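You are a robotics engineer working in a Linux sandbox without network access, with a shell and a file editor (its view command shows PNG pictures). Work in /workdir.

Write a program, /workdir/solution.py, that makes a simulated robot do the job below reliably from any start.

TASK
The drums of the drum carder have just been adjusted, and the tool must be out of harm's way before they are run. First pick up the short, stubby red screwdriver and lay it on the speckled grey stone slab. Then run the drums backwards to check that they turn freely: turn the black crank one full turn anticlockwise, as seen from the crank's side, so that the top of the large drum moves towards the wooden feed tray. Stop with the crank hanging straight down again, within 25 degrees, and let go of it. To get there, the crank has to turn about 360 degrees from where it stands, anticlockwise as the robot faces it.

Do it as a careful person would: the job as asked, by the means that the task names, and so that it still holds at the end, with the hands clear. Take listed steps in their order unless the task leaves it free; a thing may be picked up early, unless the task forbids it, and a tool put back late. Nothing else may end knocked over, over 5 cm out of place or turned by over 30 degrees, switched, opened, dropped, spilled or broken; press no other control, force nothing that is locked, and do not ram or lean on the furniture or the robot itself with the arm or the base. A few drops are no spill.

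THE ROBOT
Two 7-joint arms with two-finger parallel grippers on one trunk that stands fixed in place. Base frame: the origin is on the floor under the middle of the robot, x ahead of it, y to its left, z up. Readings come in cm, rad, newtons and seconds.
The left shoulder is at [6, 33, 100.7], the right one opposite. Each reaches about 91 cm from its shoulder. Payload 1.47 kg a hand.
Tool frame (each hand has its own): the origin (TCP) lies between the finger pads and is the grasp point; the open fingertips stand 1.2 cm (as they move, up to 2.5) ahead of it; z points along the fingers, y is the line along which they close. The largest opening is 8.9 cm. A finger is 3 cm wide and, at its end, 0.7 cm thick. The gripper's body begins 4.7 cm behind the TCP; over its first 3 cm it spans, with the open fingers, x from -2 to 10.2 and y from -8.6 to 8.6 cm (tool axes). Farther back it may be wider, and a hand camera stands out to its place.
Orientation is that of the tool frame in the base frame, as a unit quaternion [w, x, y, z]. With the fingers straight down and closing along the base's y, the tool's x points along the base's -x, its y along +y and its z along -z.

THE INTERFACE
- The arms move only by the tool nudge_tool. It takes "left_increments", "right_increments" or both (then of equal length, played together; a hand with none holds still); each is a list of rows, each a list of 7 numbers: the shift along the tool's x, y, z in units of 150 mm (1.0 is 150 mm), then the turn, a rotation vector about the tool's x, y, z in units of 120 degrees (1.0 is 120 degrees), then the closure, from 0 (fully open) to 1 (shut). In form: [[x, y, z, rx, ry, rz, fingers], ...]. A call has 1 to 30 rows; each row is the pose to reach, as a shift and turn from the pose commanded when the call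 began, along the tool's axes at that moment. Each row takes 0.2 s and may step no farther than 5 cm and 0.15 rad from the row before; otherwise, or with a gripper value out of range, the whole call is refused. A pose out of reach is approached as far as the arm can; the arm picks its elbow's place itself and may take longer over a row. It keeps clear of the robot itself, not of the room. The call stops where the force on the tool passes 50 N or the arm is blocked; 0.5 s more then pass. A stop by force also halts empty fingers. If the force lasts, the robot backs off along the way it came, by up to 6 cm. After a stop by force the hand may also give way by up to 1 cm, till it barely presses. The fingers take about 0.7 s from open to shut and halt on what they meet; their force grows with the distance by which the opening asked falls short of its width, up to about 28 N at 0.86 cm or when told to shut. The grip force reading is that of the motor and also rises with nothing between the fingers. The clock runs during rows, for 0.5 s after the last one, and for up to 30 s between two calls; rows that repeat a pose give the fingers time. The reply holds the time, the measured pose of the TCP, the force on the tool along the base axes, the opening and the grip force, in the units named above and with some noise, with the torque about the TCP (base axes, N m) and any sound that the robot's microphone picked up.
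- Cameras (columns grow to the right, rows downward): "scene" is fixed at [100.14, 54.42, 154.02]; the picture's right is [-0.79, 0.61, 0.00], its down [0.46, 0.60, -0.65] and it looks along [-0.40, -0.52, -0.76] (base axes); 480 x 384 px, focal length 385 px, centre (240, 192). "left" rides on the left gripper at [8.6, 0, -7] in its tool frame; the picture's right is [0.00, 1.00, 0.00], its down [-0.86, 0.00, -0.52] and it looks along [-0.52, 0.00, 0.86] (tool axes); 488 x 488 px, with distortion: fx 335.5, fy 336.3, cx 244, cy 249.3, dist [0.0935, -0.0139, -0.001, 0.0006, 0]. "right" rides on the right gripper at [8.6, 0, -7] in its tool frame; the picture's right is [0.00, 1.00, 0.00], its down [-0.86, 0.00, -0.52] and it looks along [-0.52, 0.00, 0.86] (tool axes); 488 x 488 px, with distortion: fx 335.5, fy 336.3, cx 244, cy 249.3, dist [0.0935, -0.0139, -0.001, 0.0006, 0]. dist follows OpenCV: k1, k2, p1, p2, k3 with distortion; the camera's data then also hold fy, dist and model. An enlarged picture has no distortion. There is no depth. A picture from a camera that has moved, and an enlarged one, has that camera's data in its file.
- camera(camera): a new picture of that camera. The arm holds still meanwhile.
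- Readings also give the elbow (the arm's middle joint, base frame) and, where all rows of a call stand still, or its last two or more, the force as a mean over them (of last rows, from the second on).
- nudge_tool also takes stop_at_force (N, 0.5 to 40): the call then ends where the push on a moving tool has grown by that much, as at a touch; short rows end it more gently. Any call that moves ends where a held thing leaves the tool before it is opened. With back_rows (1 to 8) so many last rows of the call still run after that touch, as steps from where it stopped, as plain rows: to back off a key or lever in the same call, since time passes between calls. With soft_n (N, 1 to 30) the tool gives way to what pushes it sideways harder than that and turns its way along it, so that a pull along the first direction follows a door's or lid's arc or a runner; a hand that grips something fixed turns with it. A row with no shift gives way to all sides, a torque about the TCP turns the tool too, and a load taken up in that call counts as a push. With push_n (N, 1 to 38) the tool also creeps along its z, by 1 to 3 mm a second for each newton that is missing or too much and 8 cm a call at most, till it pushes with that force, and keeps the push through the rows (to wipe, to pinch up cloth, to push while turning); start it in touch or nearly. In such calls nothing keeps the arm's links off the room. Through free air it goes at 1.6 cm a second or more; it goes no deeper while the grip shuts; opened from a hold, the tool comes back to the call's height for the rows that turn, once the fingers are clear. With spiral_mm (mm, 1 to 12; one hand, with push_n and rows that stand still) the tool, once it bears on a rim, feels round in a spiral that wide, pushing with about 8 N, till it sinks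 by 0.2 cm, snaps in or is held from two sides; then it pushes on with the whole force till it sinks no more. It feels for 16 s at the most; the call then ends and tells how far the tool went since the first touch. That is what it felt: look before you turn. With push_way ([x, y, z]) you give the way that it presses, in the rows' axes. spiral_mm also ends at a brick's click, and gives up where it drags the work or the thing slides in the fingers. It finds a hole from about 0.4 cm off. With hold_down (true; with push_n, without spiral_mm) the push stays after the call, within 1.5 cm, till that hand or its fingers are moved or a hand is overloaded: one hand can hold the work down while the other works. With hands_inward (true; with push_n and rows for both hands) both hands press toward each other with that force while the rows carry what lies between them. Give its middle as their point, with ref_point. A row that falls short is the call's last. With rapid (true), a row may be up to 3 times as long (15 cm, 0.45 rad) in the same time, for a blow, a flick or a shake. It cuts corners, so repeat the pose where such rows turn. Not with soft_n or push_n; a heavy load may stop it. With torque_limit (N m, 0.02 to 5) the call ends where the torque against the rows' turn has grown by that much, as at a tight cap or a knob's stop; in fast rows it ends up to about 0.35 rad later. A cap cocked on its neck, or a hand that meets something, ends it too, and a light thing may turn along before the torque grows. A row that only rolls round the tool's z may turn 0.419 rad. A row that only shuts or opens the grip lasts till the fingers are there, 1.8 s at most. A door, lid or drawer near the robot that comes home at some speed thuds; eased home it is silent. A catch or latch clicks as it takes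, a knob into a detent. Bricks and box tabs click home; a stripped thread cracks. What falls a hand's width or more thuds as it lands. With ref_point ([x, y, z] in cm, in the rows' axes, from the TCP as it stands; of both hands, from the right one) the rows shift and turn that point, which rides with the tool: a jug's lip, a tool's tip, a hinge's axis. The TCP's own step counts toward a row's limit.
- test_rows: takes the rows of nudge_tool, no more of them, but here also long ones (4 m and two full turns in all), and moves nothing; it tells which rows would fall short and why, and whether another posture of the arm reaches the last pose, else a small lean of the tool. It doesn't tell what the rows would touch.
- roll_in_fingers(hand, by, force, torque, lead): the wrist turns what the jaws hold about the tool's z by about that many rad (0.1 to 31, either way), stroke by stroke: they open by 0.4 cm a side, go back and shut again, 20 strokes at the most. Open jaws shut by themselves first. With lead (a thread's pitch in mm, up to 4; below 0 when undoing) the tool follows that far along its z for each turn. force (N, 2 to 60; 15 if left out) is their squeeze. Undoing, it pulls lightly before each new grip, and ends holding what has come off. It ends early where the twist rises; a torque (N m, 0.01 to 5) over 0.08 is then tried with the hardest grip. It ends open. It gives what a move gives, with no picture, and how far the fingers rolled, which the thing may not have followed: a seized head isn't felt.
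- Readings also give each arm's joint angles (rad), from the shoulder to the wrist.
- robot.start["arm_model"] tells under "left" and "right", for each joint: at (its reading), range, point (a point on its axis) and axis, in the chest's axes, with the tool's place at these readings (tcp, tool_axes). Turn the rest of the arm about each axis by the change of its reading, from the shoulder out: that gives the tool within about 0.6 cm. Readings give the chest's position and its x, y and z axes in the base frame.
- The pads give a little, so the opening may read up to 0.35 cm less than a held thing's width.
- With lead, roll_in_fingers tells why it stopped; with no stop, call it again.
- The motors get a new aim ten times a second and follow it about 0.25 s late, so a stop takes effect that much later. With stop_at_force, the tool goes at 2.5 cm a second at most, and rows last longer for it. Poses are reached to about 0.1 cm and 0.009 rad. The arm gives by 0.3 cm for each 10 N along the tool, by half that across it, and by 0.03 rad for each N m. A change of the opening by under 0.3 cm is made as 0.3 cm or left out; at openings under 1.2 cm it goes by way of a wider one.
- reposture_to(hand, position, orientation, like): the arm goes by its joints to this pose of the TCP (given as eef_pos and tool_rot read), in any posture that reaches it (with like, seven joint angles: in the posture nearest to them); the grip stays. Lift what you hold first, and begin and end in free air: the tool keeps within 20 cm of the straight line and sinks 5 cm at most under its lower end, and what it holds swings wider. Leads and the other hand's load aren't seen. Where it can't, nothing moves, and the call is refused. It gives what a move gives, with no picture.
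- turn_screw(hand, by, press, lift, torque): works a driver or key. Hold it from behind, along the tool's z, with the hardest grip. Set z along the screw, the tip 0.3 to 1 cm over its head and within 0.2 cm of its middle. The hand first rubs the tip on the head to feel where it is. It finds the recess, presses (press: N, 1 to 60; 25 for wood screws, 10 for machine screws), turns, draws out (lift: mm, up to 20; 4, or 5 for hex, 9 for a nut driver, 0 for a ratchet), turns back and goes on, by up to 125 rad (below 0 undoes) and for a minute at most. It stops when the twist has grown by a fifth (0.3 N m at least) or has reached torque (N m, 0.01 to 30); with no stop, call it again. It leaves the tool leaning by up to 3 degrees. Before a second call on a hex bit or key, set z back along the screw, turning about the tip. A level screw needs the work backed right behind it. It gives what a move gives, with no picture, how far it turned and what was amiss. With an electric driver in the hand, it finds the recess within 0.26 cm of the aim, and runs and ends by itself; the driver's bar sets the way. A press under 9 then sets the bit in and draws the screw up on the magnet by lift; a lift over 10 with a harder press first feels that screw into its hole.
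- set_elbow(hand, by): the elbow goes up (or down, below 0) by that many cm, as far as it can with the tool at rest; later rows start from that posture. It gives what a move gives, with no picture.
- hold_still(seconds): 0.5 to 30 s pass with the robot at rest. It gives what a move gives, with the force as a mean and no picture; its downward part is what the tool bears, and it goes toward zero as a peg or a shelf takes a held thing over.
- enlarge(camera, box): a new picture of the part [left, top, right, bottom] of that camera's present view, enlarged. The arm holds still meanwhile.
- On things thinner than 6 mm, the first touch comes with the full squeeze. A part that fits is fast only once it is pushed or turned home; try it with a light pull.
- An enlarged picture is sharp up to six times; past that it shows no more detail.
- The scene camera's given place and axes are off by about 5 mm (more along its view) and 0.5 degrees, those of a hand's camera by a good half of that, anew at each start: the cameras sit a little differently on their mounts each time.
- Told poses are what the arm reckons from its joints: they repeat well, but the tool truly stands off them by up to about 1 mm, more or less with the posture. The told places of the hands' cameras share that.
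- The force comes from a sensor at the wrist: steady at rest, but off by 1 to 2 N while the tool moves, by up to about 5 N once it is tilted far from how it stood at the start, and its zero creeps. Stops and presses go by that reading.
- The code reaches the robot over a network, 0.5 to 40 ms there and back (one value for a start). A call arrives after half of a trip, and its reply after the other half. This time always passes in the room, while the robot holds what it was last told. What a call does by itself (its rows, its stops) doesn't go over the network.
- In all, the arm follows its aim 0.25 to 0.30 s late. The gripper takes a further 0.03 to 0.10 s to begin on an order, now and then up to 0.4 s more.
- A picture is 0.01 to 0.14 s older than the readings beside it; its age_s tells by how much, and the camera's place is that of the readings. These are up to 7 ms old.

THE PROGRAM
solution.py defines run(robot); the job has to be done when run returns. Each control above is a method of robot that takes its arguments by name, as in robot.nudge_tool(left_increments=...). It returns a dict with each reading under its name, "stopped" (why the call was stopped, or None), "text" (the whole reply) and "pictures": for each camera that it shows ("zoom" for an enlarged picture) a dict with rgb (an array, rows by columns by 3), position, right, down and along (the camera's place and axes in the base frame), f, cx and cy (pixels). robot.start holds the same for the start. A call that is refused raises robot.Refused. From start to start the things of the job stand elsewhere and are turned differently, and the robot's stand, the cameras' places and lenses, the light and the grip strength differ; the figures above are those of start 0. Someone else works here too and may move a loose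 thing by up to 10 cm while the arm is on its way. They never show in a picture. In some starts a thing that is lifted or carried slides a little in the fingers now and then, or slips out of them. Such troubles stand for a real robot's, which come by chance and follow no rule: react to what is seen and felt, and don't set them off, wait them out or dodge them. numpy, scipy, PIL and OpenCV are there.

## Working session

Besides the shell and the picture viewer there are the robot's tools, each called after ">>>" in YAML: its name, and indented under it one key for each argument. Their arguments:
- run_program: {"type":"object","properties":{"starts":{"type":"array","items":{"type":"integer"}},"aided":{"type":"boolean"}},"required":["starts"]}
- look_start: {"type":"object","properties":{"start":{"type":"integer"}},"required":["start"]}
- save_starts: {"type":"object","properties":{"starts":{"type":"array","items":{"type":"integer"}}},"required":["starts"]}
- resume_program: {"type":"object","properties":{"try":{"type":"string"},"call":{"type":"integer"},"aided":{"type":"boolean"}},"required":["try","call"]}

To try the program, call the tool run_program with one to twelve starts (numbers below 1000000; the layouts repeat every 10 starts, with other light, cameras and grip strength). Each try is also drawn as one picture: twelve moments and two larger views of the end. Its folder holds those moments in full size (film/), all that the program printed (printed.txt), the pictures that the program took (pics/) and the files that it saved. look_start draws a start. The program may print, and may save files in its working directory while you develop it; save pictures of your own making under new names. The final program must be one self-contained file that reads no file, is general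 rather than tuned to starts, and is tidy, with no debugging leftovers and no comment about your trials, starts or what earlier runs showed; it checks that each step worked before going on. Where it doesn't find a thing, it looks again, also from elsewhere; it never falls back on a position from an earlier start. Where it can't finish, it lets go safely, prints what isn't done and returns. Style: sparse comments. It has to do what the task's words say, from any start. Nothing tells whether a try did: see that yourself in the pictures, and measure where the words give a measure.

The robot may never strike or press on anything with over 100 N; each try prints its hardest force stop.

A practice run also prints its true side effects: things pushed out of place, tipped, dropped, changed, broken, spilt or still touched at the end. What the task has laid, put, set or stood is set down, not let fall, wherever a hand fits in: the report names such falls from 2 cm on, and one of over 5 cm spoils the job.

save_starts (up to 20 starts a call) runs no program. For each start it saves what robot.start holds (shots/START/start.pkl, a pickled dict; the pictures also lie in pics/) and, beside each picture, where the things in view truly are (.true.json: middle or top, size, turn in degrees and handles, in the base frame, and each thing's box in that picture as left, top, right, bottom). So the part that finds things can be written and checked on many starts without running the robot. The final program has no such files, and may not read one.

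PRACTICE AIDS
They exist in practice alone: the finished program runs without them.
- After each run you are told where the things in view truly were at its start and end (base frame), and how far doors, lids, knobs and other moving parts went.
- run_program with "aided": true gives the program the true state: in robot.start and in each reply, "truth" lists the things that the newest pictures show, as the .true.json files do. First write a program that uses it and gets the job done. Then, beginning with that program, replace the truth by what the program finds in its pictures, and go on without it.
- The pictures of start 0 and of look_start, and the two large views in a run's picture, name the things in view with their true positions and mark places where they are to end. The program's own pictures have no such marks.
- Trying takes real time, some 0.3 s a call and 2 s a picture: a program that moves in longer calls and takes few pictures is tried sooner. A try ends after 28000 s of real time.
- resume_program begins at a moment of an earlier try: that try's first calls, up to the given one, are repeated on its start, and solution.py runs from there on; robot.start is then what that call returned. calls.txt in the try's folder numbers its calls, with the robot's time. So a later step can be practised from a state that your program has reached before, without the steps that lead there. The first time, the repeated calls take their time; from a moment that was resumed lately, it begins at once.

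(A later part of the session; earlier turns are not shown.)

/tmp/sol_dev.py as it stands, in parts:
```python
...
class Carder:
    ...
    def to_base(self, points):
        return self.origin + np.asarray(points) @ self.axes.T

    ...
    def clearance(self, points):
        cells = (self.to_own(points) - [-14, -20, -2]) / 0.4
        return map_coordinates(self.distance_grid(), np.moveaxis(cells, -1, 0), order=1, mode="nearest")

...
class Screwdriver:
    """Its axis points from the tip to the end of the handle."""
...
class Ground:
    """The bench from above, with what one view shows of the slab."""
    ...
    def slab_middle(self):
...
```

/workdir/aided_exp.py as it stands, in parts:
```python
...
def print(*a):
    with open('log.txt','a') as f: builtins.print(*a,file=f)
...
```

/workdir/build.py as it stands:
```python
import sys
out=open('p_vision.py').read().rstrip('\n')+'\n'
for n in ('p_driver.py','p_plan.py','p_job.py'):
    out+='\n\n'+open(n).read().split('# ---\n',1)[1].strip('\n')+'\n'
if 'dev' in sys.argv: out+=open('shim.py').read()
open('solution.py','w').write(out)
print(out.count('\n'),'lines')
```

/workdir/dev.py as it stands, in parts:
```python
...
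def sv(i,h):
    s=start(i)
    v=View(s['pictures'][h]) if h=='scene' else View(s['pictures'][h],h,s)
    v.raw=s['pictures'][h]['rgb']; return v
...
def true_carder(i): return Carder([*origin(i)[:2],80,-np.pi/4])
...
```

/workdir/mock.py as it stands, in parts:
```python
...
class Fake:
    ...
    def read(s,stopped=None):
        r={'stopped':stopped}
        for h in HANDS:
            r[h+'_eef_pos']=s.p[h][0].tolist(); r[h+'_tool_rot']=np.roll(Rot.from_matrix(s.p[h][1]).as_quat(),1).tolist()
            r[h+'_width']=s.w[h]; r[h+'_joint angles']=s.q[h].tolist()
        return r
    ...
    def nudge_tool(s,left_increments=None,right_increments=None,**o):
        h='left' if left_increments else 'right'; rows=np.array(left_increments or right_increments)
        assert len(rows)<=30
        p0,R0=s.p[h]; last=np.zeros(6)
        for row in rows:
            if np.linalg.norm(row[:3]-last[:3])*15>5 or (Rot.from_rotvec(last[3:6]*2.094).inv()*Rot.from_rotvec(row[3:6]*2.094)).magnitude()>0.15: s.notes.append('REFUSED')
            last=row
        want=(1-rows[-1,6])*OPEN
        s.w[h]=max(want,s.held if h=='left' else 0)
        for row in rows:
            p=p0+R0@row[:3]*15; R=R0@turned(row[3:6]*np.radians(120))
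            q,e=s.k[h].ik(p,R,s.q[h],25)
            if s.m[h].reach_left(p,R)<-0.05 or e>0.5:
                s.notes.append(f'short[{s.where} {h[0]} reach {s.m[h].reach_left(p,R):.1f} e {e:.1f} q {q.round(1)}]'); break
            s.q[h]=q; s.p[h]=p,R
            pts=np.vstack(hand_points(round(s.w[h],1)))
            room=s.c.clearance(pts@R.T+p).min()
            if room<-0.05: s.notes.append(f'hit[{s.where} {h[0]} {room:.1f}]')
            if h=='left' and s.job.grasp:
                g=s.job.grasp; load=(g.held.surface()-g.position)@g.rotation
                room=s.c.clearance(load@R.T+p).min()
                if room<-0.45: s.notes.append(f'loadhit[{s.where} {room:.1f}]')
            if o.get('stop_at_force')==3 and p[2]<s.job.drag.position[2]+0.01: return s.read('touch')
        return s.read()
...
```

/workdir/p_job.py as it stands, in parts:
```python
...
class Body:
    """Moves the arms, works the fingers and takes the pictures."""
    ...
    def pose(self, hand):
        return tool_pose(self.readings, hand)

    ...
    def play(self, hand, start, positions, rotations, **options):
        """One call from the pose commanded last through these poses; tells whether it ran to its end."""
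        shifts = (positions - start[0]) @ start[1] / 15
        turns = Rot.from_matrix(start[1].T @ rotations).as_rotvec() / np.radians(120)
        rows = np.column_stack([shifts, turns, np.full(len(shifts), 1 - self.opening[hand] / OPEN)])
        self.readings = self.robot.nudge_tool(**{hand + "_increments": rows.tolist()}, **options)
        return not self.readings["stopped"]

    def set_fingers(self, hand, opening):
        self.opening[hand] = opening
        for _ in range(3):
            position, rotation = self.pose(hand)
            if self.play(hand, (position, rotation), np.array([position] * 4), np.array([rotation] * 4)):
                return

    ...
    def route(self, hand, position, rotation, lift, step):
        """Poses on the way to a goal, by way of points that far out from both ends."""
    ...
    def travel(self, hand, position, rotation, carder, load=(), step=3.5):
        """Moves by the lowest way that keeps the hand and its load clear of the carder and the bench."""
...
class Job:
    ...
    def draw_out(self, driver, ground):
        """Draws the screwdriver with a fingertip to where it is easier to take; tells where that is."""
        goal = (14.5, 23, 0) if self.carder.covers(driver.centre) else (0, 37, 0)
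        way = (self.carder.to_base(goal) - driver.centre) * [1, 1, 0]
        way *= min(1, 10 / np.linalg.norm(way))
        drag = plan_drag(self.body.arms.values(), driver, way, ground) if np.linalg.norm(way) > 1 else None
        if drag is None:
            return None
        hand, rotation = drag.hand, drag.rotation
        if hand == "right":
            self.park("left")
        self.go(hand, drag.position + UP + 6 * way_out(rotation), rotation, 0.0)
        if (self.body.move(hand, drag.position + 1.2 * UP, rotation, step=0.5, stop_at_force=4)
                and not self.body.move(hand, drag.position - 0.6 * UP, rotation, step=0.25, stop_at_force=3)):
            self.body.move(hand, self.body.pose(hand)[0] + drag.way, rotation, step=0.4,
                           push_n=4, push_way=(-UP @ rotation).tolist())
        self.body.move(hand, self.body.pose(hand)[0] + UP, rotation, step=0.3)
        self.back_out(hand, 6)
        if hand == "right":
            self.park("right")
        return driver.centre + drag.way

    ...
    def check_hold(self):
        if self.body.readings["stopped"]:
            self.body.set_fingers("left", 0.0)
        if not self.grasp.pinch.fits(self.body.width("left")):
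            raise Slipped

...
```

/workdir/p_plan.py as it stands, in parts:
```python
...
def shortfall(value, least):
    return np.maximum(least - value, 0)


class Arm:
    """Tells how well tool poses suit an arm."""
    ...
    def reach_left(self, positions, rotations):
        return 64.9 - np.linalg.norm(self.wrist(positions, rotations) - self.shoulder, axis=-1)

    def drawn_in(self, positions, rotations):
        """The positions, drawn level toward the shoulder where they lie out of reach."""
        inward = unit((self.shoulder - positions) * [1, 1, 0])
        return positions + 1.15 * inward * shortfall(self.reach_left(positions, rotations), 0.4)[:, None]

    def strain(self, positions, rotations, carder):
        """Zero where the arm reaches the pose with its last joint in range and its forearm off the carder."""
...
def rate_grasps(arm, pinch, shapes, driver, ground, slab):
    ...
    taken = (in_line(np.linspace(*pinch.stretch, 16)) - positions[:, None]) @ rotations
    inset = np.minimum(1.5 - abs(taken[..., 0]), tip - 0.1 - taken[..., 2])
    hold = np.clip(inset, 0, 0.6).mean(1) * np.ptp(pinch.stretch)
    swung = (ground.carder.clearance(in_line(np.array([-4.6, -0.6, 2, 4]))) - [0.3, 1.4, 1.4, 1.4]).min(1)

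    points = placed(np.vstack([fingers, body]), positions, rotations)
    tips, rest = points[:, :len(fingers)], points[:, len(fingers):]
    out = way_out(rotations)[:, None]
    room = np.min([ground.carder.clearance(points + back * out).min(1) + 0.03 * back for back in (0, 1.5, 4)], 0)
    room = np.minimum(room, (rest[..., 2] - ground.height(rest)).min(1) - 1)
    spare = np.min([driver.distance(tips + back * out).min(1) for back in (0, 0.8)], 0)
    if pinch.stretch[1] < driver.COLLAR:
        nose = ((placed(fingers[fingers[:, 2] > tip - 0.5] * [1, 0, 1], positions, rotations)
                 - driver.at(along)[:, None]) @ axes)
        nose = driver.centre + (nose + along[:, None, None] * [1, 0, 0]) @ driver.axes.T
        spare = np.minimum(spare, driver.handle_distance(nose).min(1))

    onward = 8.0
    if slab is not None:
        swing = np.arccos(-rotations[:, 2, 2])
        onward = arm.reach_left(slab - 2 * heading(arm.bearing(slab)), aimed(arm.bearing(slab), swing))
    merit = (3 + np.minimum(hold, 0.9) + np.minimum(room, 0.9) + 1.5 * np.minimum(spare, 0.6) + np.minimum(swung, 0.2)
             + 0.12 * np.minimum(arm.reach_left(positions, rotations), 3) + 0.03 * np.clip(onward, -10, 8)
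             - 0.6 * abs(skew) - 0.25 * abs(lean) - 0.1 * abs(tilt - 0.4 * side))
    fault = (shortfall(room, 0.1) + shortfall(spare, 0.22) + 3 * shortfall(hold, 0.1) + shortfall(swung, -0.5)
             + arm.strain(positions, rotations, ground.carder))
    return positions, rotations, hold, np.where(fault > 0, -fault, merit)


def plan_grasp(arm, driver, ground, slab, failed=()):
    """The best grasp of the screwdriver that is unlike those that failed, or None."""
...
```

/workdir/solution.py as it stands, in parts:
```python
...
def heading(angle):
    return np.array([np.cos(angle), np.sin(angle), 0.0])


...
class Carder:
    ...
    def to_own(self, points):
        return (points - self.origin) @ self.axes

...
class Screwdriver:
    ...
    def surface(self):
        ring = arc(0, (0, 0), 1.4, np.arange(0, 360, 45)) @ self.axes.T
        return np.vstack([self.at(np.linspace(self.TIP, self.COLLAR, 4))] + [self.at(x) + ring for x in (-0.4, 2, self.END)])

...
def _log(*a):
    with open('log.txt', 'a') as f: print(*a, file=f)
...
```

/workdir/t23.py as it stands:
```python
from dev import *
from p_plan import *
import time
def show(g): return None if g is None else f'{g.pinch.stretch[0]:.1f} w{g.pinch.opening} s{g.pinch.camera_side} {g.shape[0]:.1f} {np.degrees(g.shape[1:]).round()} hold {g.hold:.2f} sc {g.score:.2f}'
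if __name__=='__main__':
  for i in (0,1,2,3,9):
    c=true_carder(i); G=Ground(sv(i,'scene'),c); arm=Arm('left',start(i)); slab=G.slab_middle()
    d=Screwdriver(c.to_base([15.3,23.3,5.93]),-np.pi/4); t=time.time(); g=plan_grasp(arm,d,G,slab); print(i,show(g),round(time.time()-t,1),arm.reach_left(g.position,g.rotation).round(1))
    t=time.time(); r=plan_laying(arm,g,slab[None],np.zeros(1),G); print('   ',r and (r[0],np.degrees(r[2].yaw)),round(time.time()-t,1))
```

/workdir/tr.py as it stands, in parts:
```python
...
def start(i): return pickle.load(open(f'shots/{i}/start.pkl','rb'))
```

```bash
cd /workdir && python3 - <<'EOF'
p=open('p_plan.py').read()
old='''    room = np.min([ground.carder.clearance(points + back * out).min(1) + 0.03 * back for back in (0, 1.5, 4)], 0)
'''
new='''    far = (arm.drawn_in(positions + 7 * out[:, 0], rotations) - positions)[:, None]
    stations = (0 * out, 1.5 * out, 1.3 * out + 0.4 * far, far)
    room = np.min([ground.carder.clearance(points + step).min(1) + 0.05 * k for k, step in enumerate(stations)], 0)
'''
assert old in p
open('p_plan.py','w').write(p.replace(old,new))
j=open('p_job.py').read()
old='''        way *= min(1, 10 / np.linalg.norm(way))
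'''
assert old in j
open('p_job.py','w').write(j.replace(old,'''        way /= max(1, np.linalg.norm(way) / 10)
'''))
EOF
cat > mock2.py <<'EOF'
from mock import *
X=[(i,a,b,y,np.zeros(3)) for i in (6,8,0,9) for a,b,y in ((10.2,19.6,-3),(9.8,19.8,2),(9.5,19.3,3),(11,19.3,0),(12.5,19.3,0),(9.3,21,0))]+[(1,22.5,24.6,3,np.zeros(3)),(0,22.9,24.3,1,np.zeros(3))]
with Pool(2) as p:
    for ok,notes,line in p.imap(trial,X): print(line,flush=True)
EOF
time python3 mock2.py
```

```text
L6 a10.2 b19.6 y-3 ds[0. 0.] G-4 [ 7. 18.  1.] h1.0 off 0.0 
L6 a9.8 b19.8 y2 ds[0. 0.] G-4 [ 3. 32.  7.] h0.6 off 0.0 hit[pick_up l -0.1]
L6 a9.5 b19.3 y3 ds[0. 0.] dragl G-4 [16.  8. -0.] h0.9 off 0.0 
L6 a11.0 b19.3 y0 ds[0. 0.] dragl G-4 [17.  7. -0.] h0.9 off 0.0 
L6 a12.5 b19.3 y0 ds[0. 0.] dragl G-4 [17.  8. -0.] h0.9 off 0.0 
L6 a9.3 b21.0 y0 ds[0. 0.] G-4 [ 4. 19.  1.] h1.3 off 0.0 hit[pick_up l -0.2] hit[pick_up l -0.1] hit[lift l -0.2]
L8 a10.2 b19.6 y-3 ds[0. 0.] G-4 [ 8. 18.  2.] h1.0 off 0.0 
L8 a9.8 b19.8 y2 ds[0. 0.] G-4 [ 5. 30.  4.] h0.9 off 0.0 hit[pick_up l -0.2] hit[pick_up l -0.1] hit[lift l -0.1]
L8 a9.5 b19.3 y3 ds[0. 0.] dragl G-4 [16.  8.  0.] h0.9 off 0.0 
L8 a11.0 b19.3 y0 ds[0. 0.] dragl G-4 [17.  7.  0.] h0.9 off 0.0 
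L8 a12.5 b19.3 y0 ds[0. 0.] dragl G-4 [17.  7. -0.] h0.9 off 0.0 
L8 a9.3 b21.0 y0 ds[0. 0.] G-4 [ 3. 19.  1.] h1.3 off 0.0 hit[pick_up l -0.2] hit[pick_up l -0.5] hit[pick_up l -0.4] hit[pick_up l -0.3]
L0 a10.2 b19.6 y-3 ds[0. 0.] dragl G-4 [28.  7.  4.] h0.6 off 0.0 
L0 a9.8 b19.8 y2 ds[0. 0.] dragl G-4 [28.  9.  0.] h0.6 off 0.0 
L0 a9.5 b19.3 y3 ds[0. 0.] dragl G-4 [30. 14.  9.] h0.3 off 0.0 
L0 a11.0 b19.3 y0 ds[0. 0.] dragl G-4 [28.  8.  1.] h0.6 off 0.0 
L0 a12.5 b19.3 y0 ds[0. 0.] dragl G-4 [28. 14.  8.] h0.3 off 0.0 
L0 a9.3 b21.0 y0 ds[0. 0.] dragl G-4 [28.  9.  2.] h0.5 off 0.0 
L9 a10.2 b19.6 y-3 ds[0. 0.] dragl G-4 [33. 19.  9.] h0.2 off 0.0 
L9 a9.8 b19.8 y2 ds[0. 0.] dragl G-4 [29. 14. 10.] h0.3 off 0.0 
L9 a9.5 b19.3 y3 ds[0. 0.] dragl dragl G-4 [32. 14. 10.] h0.3 off 0.0 
L9 a11.0 b19.3 y0 ds[0. 0.] dragl G-4 [30. 12. 10.] h0.4 off 0.0 
L9 a12.5 b19.3 y0 ds[0. 0.] dragl G-4 [32. 13.  9.] h0.3 off 0.0 
L9 a9.3 b21.0 y0 ds[0. 0.] dragl G-4 [31. 12.  9.] h0.4 off 0.0 
L1 a22.5 b24.6 y3 ds[0. 0.] G-4 [64. -0.  0.] h0.9 off 0.0 hit[pick_up l -0.1] hit[lift l -0.1]
L0 a22.9 b24.3 y1 ds[0. 0.] G-4 [65.  1.  0.] h0.8 off 0.0 hit[pick_up l -0.2] hit[lift l -0.2]
real	1m8.652s
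user	2m12.397s
sys	0m1.025s
```

```bash
cd /workdir && sed -i "s|s.notes.append(f'hit\[{s.where} {h\[0\]} {room:.1f}\]')|k=s.c.clearance(pts@R.T+p).argmin(); s.notes.append(f'hit[{s.where} {h[0]} {room:.1f} tcp {s.c.to_own(p).round(1)} tool {pts[k].round(1)} at {s.c.to_own(pts[k]@R.T+p).round(1)} reach {s.m[h].reach_left(p,R):.1f}]\\\\n')|; s|if room<-0.05: k=|if room<-0.05: k=|" mock.py && cat > mock2.py <<'EOF'
from mock import *
X=[(8,9.3,21,0,np.zeros(3)),(8,9.8,19.8,2,np.zeros(3)),(1,22.5,24.6,3,np.zeros(3)),(0,22.9,24.3,1,np.zeros(3))]
with Pool(2) as p:
    for ok,notes,line in p.imap(trial,X): print(line,flush=True)
EOF
python3 mock2.py
```

```text
L8 a9.3 b21.0 y0 ds[0. 0.] G-4 [ 4. 19.  1.] h1.2 off 0.0 hit[pick_up l -0.1 tcp [ 5.8 22.5 10.7] tool [-1.6  1.6  2.5] at [ 4.4 20.1  8.7] reach 0.5]

L8 a9.8 b19.8 y2 ds[0. 0.] G-4 [ 5. 31.  4.] h0.8 off 0.0 hit[pick_up l -0.3 tcp [ 5.3 22.1 10.6] tool [-1.6  0.6  2.5] at [ 4.2 20.1  8.7] reach 0.4]
 hit[pick_up l -0.3 tcp [ 5.5 22.  10.3] tool [-1.6 -1.4  2.5] at [ 4.2 21.6  7.3] reach 0.4]
 hit[pick_up l -0.2 tcp [ 5.6 21.8  9.9] tool [-1.6 -1.4  2.5] at [ 4.3 21.5  7. ] reach 0.4]
 hit[pick_up l -0.1 tcp [ 5.8 21.7  9.5] tool [-1.6 -1.4  1.8] at [ 4.4 21.7  7.1] reach 0.5]

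L1 a22.5 b24.6 y3 ds[0. 0.] G-4 [64. -1.  0.] h0.9 off 0.0 hit[pick_up l -0.1 tcp [16.5 24.2  9.9] tool [ -3.2   5.1 -12. ] at [ 4.6 18.5 12.3] reach 10.4]

L0 a22.9 b24.3 y1 ds[0. 0.] G-4 [64.  1.  0.] h0.9 off 0.0 
```

```bash
cd /workdir && python3 - <<'EOF'
p=open('p_plan.py').read()
old='''    far = (arm.drawn_in(positions + 7 * out[:, 0], rotations) - positions)[:, None]
    stations = (0 * out, 1.5 * out, 1.3 * out + 0.4 * far, far)
    room = np.min([ground.carder.clearance(points + step).min(1) + 0.05 * k for k, step in enumerate(stations)], 0)
'''
new='''    room = np.min([ground.carder.clearance(points + back * out).min(1) + 0.03 * back for back in (0, 1.5, 4, 7)], 0)
'''
assert old in p
p=p.replace(old,new)
old='''             + arm.strain(positions, rotations, ground.carder))
    return positions, rotations, hold,'''
new='''             + arm.strain(positions, rotations, ground.carder)
             + 0.3 * shortfall(arm.reach_left(positions + 7 * out[:, 0], rotations), 0.3))
    return positions, rotations, hold,'''
assert old in p
open('p_plan.py','w').write(p.replace(old,new))
EOF
cat > mock2.py <<'EOF'
from mock import *
X=[(i,a,b,y,np.zeros(3)) for i in (6,8,0,9) for a,b,y in ((15.3,23.3,0),(10.2,19.6,-3),(9.8,19.8,2),(9.5,19.3,3),(11,19.3,0),(9.3,21,0),(9.3,24.9,0))]+[(1,22.5,24.6,3,np.zeros(3)),(0,22.9,24.3,1,np.zeros(3))]
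with Pool(2) as p:
    for ok,notes,line in p.imap(trial,X): print(line,flush=True)
EOF
time python3 mock2.py
```

```text
L6 a15.3 b23.3 y0 ds[0. 0.] G-4 [19.  5. -0.] h0.9 off 0.0 
L6 a10.2 b19.6 y-3 ds[0. 0.] G-4 [ 8. 18.  4.] h1.0 off 0.0 
L6 a9.8 b19.8 y2 ds[0. 0.] G-4 [12. 34. -0.] h0.3 off 0.0 
L6 a9.5 b19.3 y3 ds[0. 0.] dragl G-4 [16.  8. -0.] h0.9 off 0.0 
L6 a11.0 b19.3 y0 ds[0. 0.] dragl G-4 [17.  7. -0.] h0.9 off 0.0 
L6 a9.3 b21.0 y0 ds[0. 0.] dragl G-4 [17.  8. -0.] h0.9 off 0.0 
L6 a9.3 b24.9 y0 ds[0. 0.] dragl G-4 [18.  7.  0.] h0.9 off 0.0 
L8 a15.3 b23.3 y0 ds[0. 0.] G-4 [19.  5. -0.] h1.0 off 0.0 
L8 a10.2 b19.6 y-3 ds[0. 0.] G-4 [ 8. 18.  3.] h1.0 off 0.0 
L8 a9.8 b19.8 y2 ds[0. 0.] G-4 [ 5. 18.  3.] h1.3 off 0.0 
L8 a9.5 b19.3 y3 ds[0. 0.] dragl G-4 [16.  8. -0.] h0.9 off 0.0 
L8 a11.0 b19.3 y0 ds[0. 0.] dragl G-4 [16.  8.  0.] h0.9 off 0.0 
L8 a9.3 b21.0 y0 ds[0. 0.] dragl G-4 [17.  7. -0.] h0.9 off 0.0 
L8 a9.3 b24.9 y0 ds[0. 0.] dragl G-4 [17.  7. -0.] h0.9 off 0.0 
L0 a15.3 b23.3 y0 ds[0. 0.] G-4 [35.  7.  0.] h0.5 off 0.0 
L0 a10.2 b19.6 y-3 ds[0. 0.] dragl G-4 [28. 12.  4.] h0.4 off 0.0 
L0 a9.8 b19.8 y2 ds[0. 0.] dragl G-4 [27. 10.  2.] h0.6 off 0.0 
L0 a9.5 b19.3 y3 ds[0. 0.] dragl G-4 [27. 10.  0.] h0.5 off 0.0 
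L0 a11.0 b19.3 y0 ds[0. 0.] dragl G-4 [30. 11.  7.] h0.4 off 0.0 
L0 a9.3 b21.0 y0 ds[0. 0.] dragl G-4 [28.  9.  2.] h0.5 off 0.0 
L0 a9.3 b24.9 y0 ds[0. 0.] dragl G-4 [28.  9.  2.] h0.5 off 0.0 
L9 a15.3 b23.3 y0 ds[0. 0.] G-4 [36.  8.  1.] h0.5 off 0.0 
L9 a10.2 b19.6 y-3 ds[0. 0.] dragl G-4 [34. 19.  9.] h0.2 off 0.0 
L9 a9.8 b19.8 y2 ds[0. 0.] dragl G-4 [34. 21.  4.] h0.2 off 0.0 
L9 a9.5 b19.3 y3 ds[0. 0.] dragl G-4 [26. 15.  9.] h0.3 off 0.0 
L9 a11.0 b19.3 y0 ds[0. 0.] dragl G-4 [30. 13. 11.] h0.4 off 0.0 
L9 a9.3 b21.0 y0 ds[0. 0.] dragl G-4 [33. 16.  6.] h0.3 off 0.0 
L9 a9.3 b24.9 y0 ds[0. 0.] dragl G-4 [31. 12. 10.] h0.4 off 0.0 
L1 a22.5 b24.6 y3 ds[0. 0.] G-4 [64. -1.  0.] h0.9 off 0.0 hit[pick_up l -0.1 tcp [16.5 24.2  9.9] tool [ -3.2   5.1 -12. ] at [ 4.6 18.5 12.3] reach 10.4]
 hit[pick_up l -0.1 tcp [16.7 24.3  9.5] tool [ -3.2   5.1 -12. ] at [ 4.8 18.5 11.9] reach 10.1]

L0 a22.9 b24.3 y1 ds[0. 0.] G-4 [64. -0.  0.] h0.8 off 0.0 hit[pick_up l -0.1 tcp [16.9 24.2  9.5] tool [ -3.2   5.1 -12. ] at [ 4.8 18.8 11.9] reach 2.3]

real	1m12.666s
user	2m21.426s
sys	0m1.107s
```

```bash
cd /workdir && cat > t29.py <<'EOF'
import os; os.environ['OMP_NUM_THREADS']='1'; os.environ['OPENBLAS_NUM_THREADS']='1'
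from t23 import *
from multiprocessing import Pool
cv2.setNumThreads(1)
def job(x):
    i,a,b=x
    c=true_carder(i); G=Ground(sv(i,'scene'),c); slab=G.slab_middle()
    d=Screwdriver(c.to_base([a,b,5.93]),-np.pi/4)
    g=plan_grasp(Arm('left',start(i)),d,G,slab)
    return f'{g.hold:.2f}/{g.score:.1f}/{np.degrees(g.shape[1]):3.0f}/{np.degrees(g.shape[3]):3.0f}' if g else '       -        '
if __name__=='__main__':
  for i in (9,0,3):
    As=(12.5,13.5,14.5,15.5,16.5,18); Bs=(22,22.6,23.2,23.8,24.4)
    with Pool(2) as p: R=p.map(job,[(i,a,b) for b in Bs for a in As])
    print('L',i,As)
    for k,b in enumerate(Bs): print(b,*R[k*6:k*6+6],sep='  ')
EOF
time python3 t29.py
```

```text
L 9 (12.5, 13.5, 14.5, 15.5, 16.5, 18)
22  0.24/5.0/ 22/ 22  0.16/5.3/ 28/ 10  0.15/5.3/ 32/  9  0.17/5.5/ 45/  3  0.18/5.5/ 47/ -0  0.17/5.4/ 47/ -0
22.6  0.10/5.2/ 39/  0  0.26/5.3/ 27/ 13  0.32/5.4/ 31/  9  0.24/5.6/ 44/  2  0.25/5.6/ 45/  0  0.23/5.4/ 47/  2
23.2  0.14/5.2/ 42/  0  0.35/5.3/ 30/  6  0.44/5.4/ 32/  8  0.50/5.7/ 37/  0  0.46/5.6/ 41/ -0  0.42/5.6/ 48/  0
23.8  0.37/5.1/ 35/  0  0.33/5.2/ 42/ -0  0.36/5.2/ 46/ -0  0.68/5.6/ 37/  0  0.54/5.4/ 41/  0  0.62/5.5/ 49/ -0
24.4  0.60/5.0/ 37/  0  0.61/5.0/ 40/ -0  0.60/5.0/ 43/ -0  0.73/5.0/ 38/  0  0.72/5.0/ 60/ -0  0.76/5.0/ 50/  0
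L 0 (12.5, 13.5, 14.5, 15.5, 16.5, 18)
22  0.10/5.3/ 33/ -0  0.33/5.6/ 26/  9  0.25/5.6/ 31/  9  0.21/5.7/ 43/ -0  0.28/5.7/ 43/ -0  0.16/5.6/ 47/ -0
22.6  0.12/5.5/ 37/  0  0.45/5.7/ 24/  9  0.33/5.7/ 31/  9  0.41/5.8/ 37/  0  0.36/5.8/ 43/  0  0.34/5.7/ 46/  0
23.2  0.71/5.7/ 21/ 10  0.62/5.6/ 23/  9  0.59/5.7/ 28/  0  0.50/5.9/ 37/  0  0.45/5.9/ 41/  0  0.42/5.8/ 48/  0
23.8  0.91/5.5/ 22/  4  0.58/5.4/ 28/ -0  0.81/5.8/ 30/  0  0.69/5.8/ 37/  0  0.68/5.7/ 38/  0  0.62/5.7/ 47/  0
24.4  0.70/5.1/ 30/ -0  0.64/5.0/ 32/ -0  0.79/5.3/ 34/  0  0.76/5.2/ 38/  0  0.73/5.1/ 39/  0  0.75/5.2/ 49/ -0
L 3 (12.5, 13.5, 14.5, 15.5, 16.5, 18)
22  0.57/5.9/ 18/  8  0.59/5.9/ 22/  0  0.46/5.9/ 28/  0  0.39/5.8/ 32/ -0  0.37/5.8/ 34/ -0  0.32/5.7/ 39/  0
22.6  0.79/6.0/ 17/  6  0.76/6.0/ 21/  0  0.56/6.0/ 27/  0  0.50/6.0/ 31/ -0  0.45/5.9/ 33/ -0  0.40/5.9/ 38/ -0
23.2  0.90/6.1/ 18/  5  0.91/6.2/ 20/  0  0.68/6.2/ 27/  0  0.61/6.1/ 30/ -0  0.56/6.0/ 33/ -0  0.50/6.0/ 37/ -0
23.8  1.01/5.8/ 20/  1  1.12/6.0/ 21/  0  0.92/6.1/ 25/  0  0.86/6.0/ 27/ -0  0.79/5.9/ 30/  0  0.71/5.8/ 35/ -0
24.4  0.91/5.3/ 22/  0  0.99/5.4/ 23/  0  0.90/5.4/ 26/  0  0.88/5.3/ 28/  0  0.82/5.3/ 31/  0  0.77/5.2/ 36/  0
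real	1m54.528s
user	3m30.926s
sys	0m2.547s
```

```bash
cd /workdir && sed -i 's/goal = (14.5, 23, 0) if/goal = (15.3, 23.5, 0) if/' p_job.py && cat > exp3.py <<'EOF'

_state = {'dropped': False, 'lied': 0}
_carry, _fs = Job.carry, Job.find_slab
def _c(self, position, rotation):
    if not _state['dropped']:
        _state['dropped'] = True
        B = self.body; f = np.random.default_rng().uniform(0.15, 0.95)
        load = (self.grasp.held.surface() - self.grasp.position) @ self.grasp.rotation
        mv = Body.move
        def part(s, hand, p, R, lift=0, step=3.5, **o):
            P, Q = s.route(hand, p, R, lift, step); n = max(1, min(30, int(f * len(P))))
            return s.play(hand, s.pose(hand), P[:n], Q[:n])
        Body.move = part; B.travel('left', position, rotation, self.carder, load, step=2); Body.move = mv
        _log('FORCED DROP', f, self.carder.to_own(B.pose('left')[0]))
        B.set_fingers('left', 3.5); B.set_fingers('left', 0.0); self.check_hold()
    return _carry(self, position, rotation)
def _f(self, views):
    r = _fs(self, views)
    if r and _state['lied'] < 1 and self.grasp:
        _state['lied'] += 1; self.slab = self.slab + 9 * heading(np.random.default_rng().uniform(0, 6.28)); _log('LIED', self.slab)
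    return r
Job.carry, Job.find_slab = _c, _f
Job.turn_crank = lambda self: None
EOF
python3 build.py dev && cat exp3.py >> solution.py
```

```text
1258 lines
```

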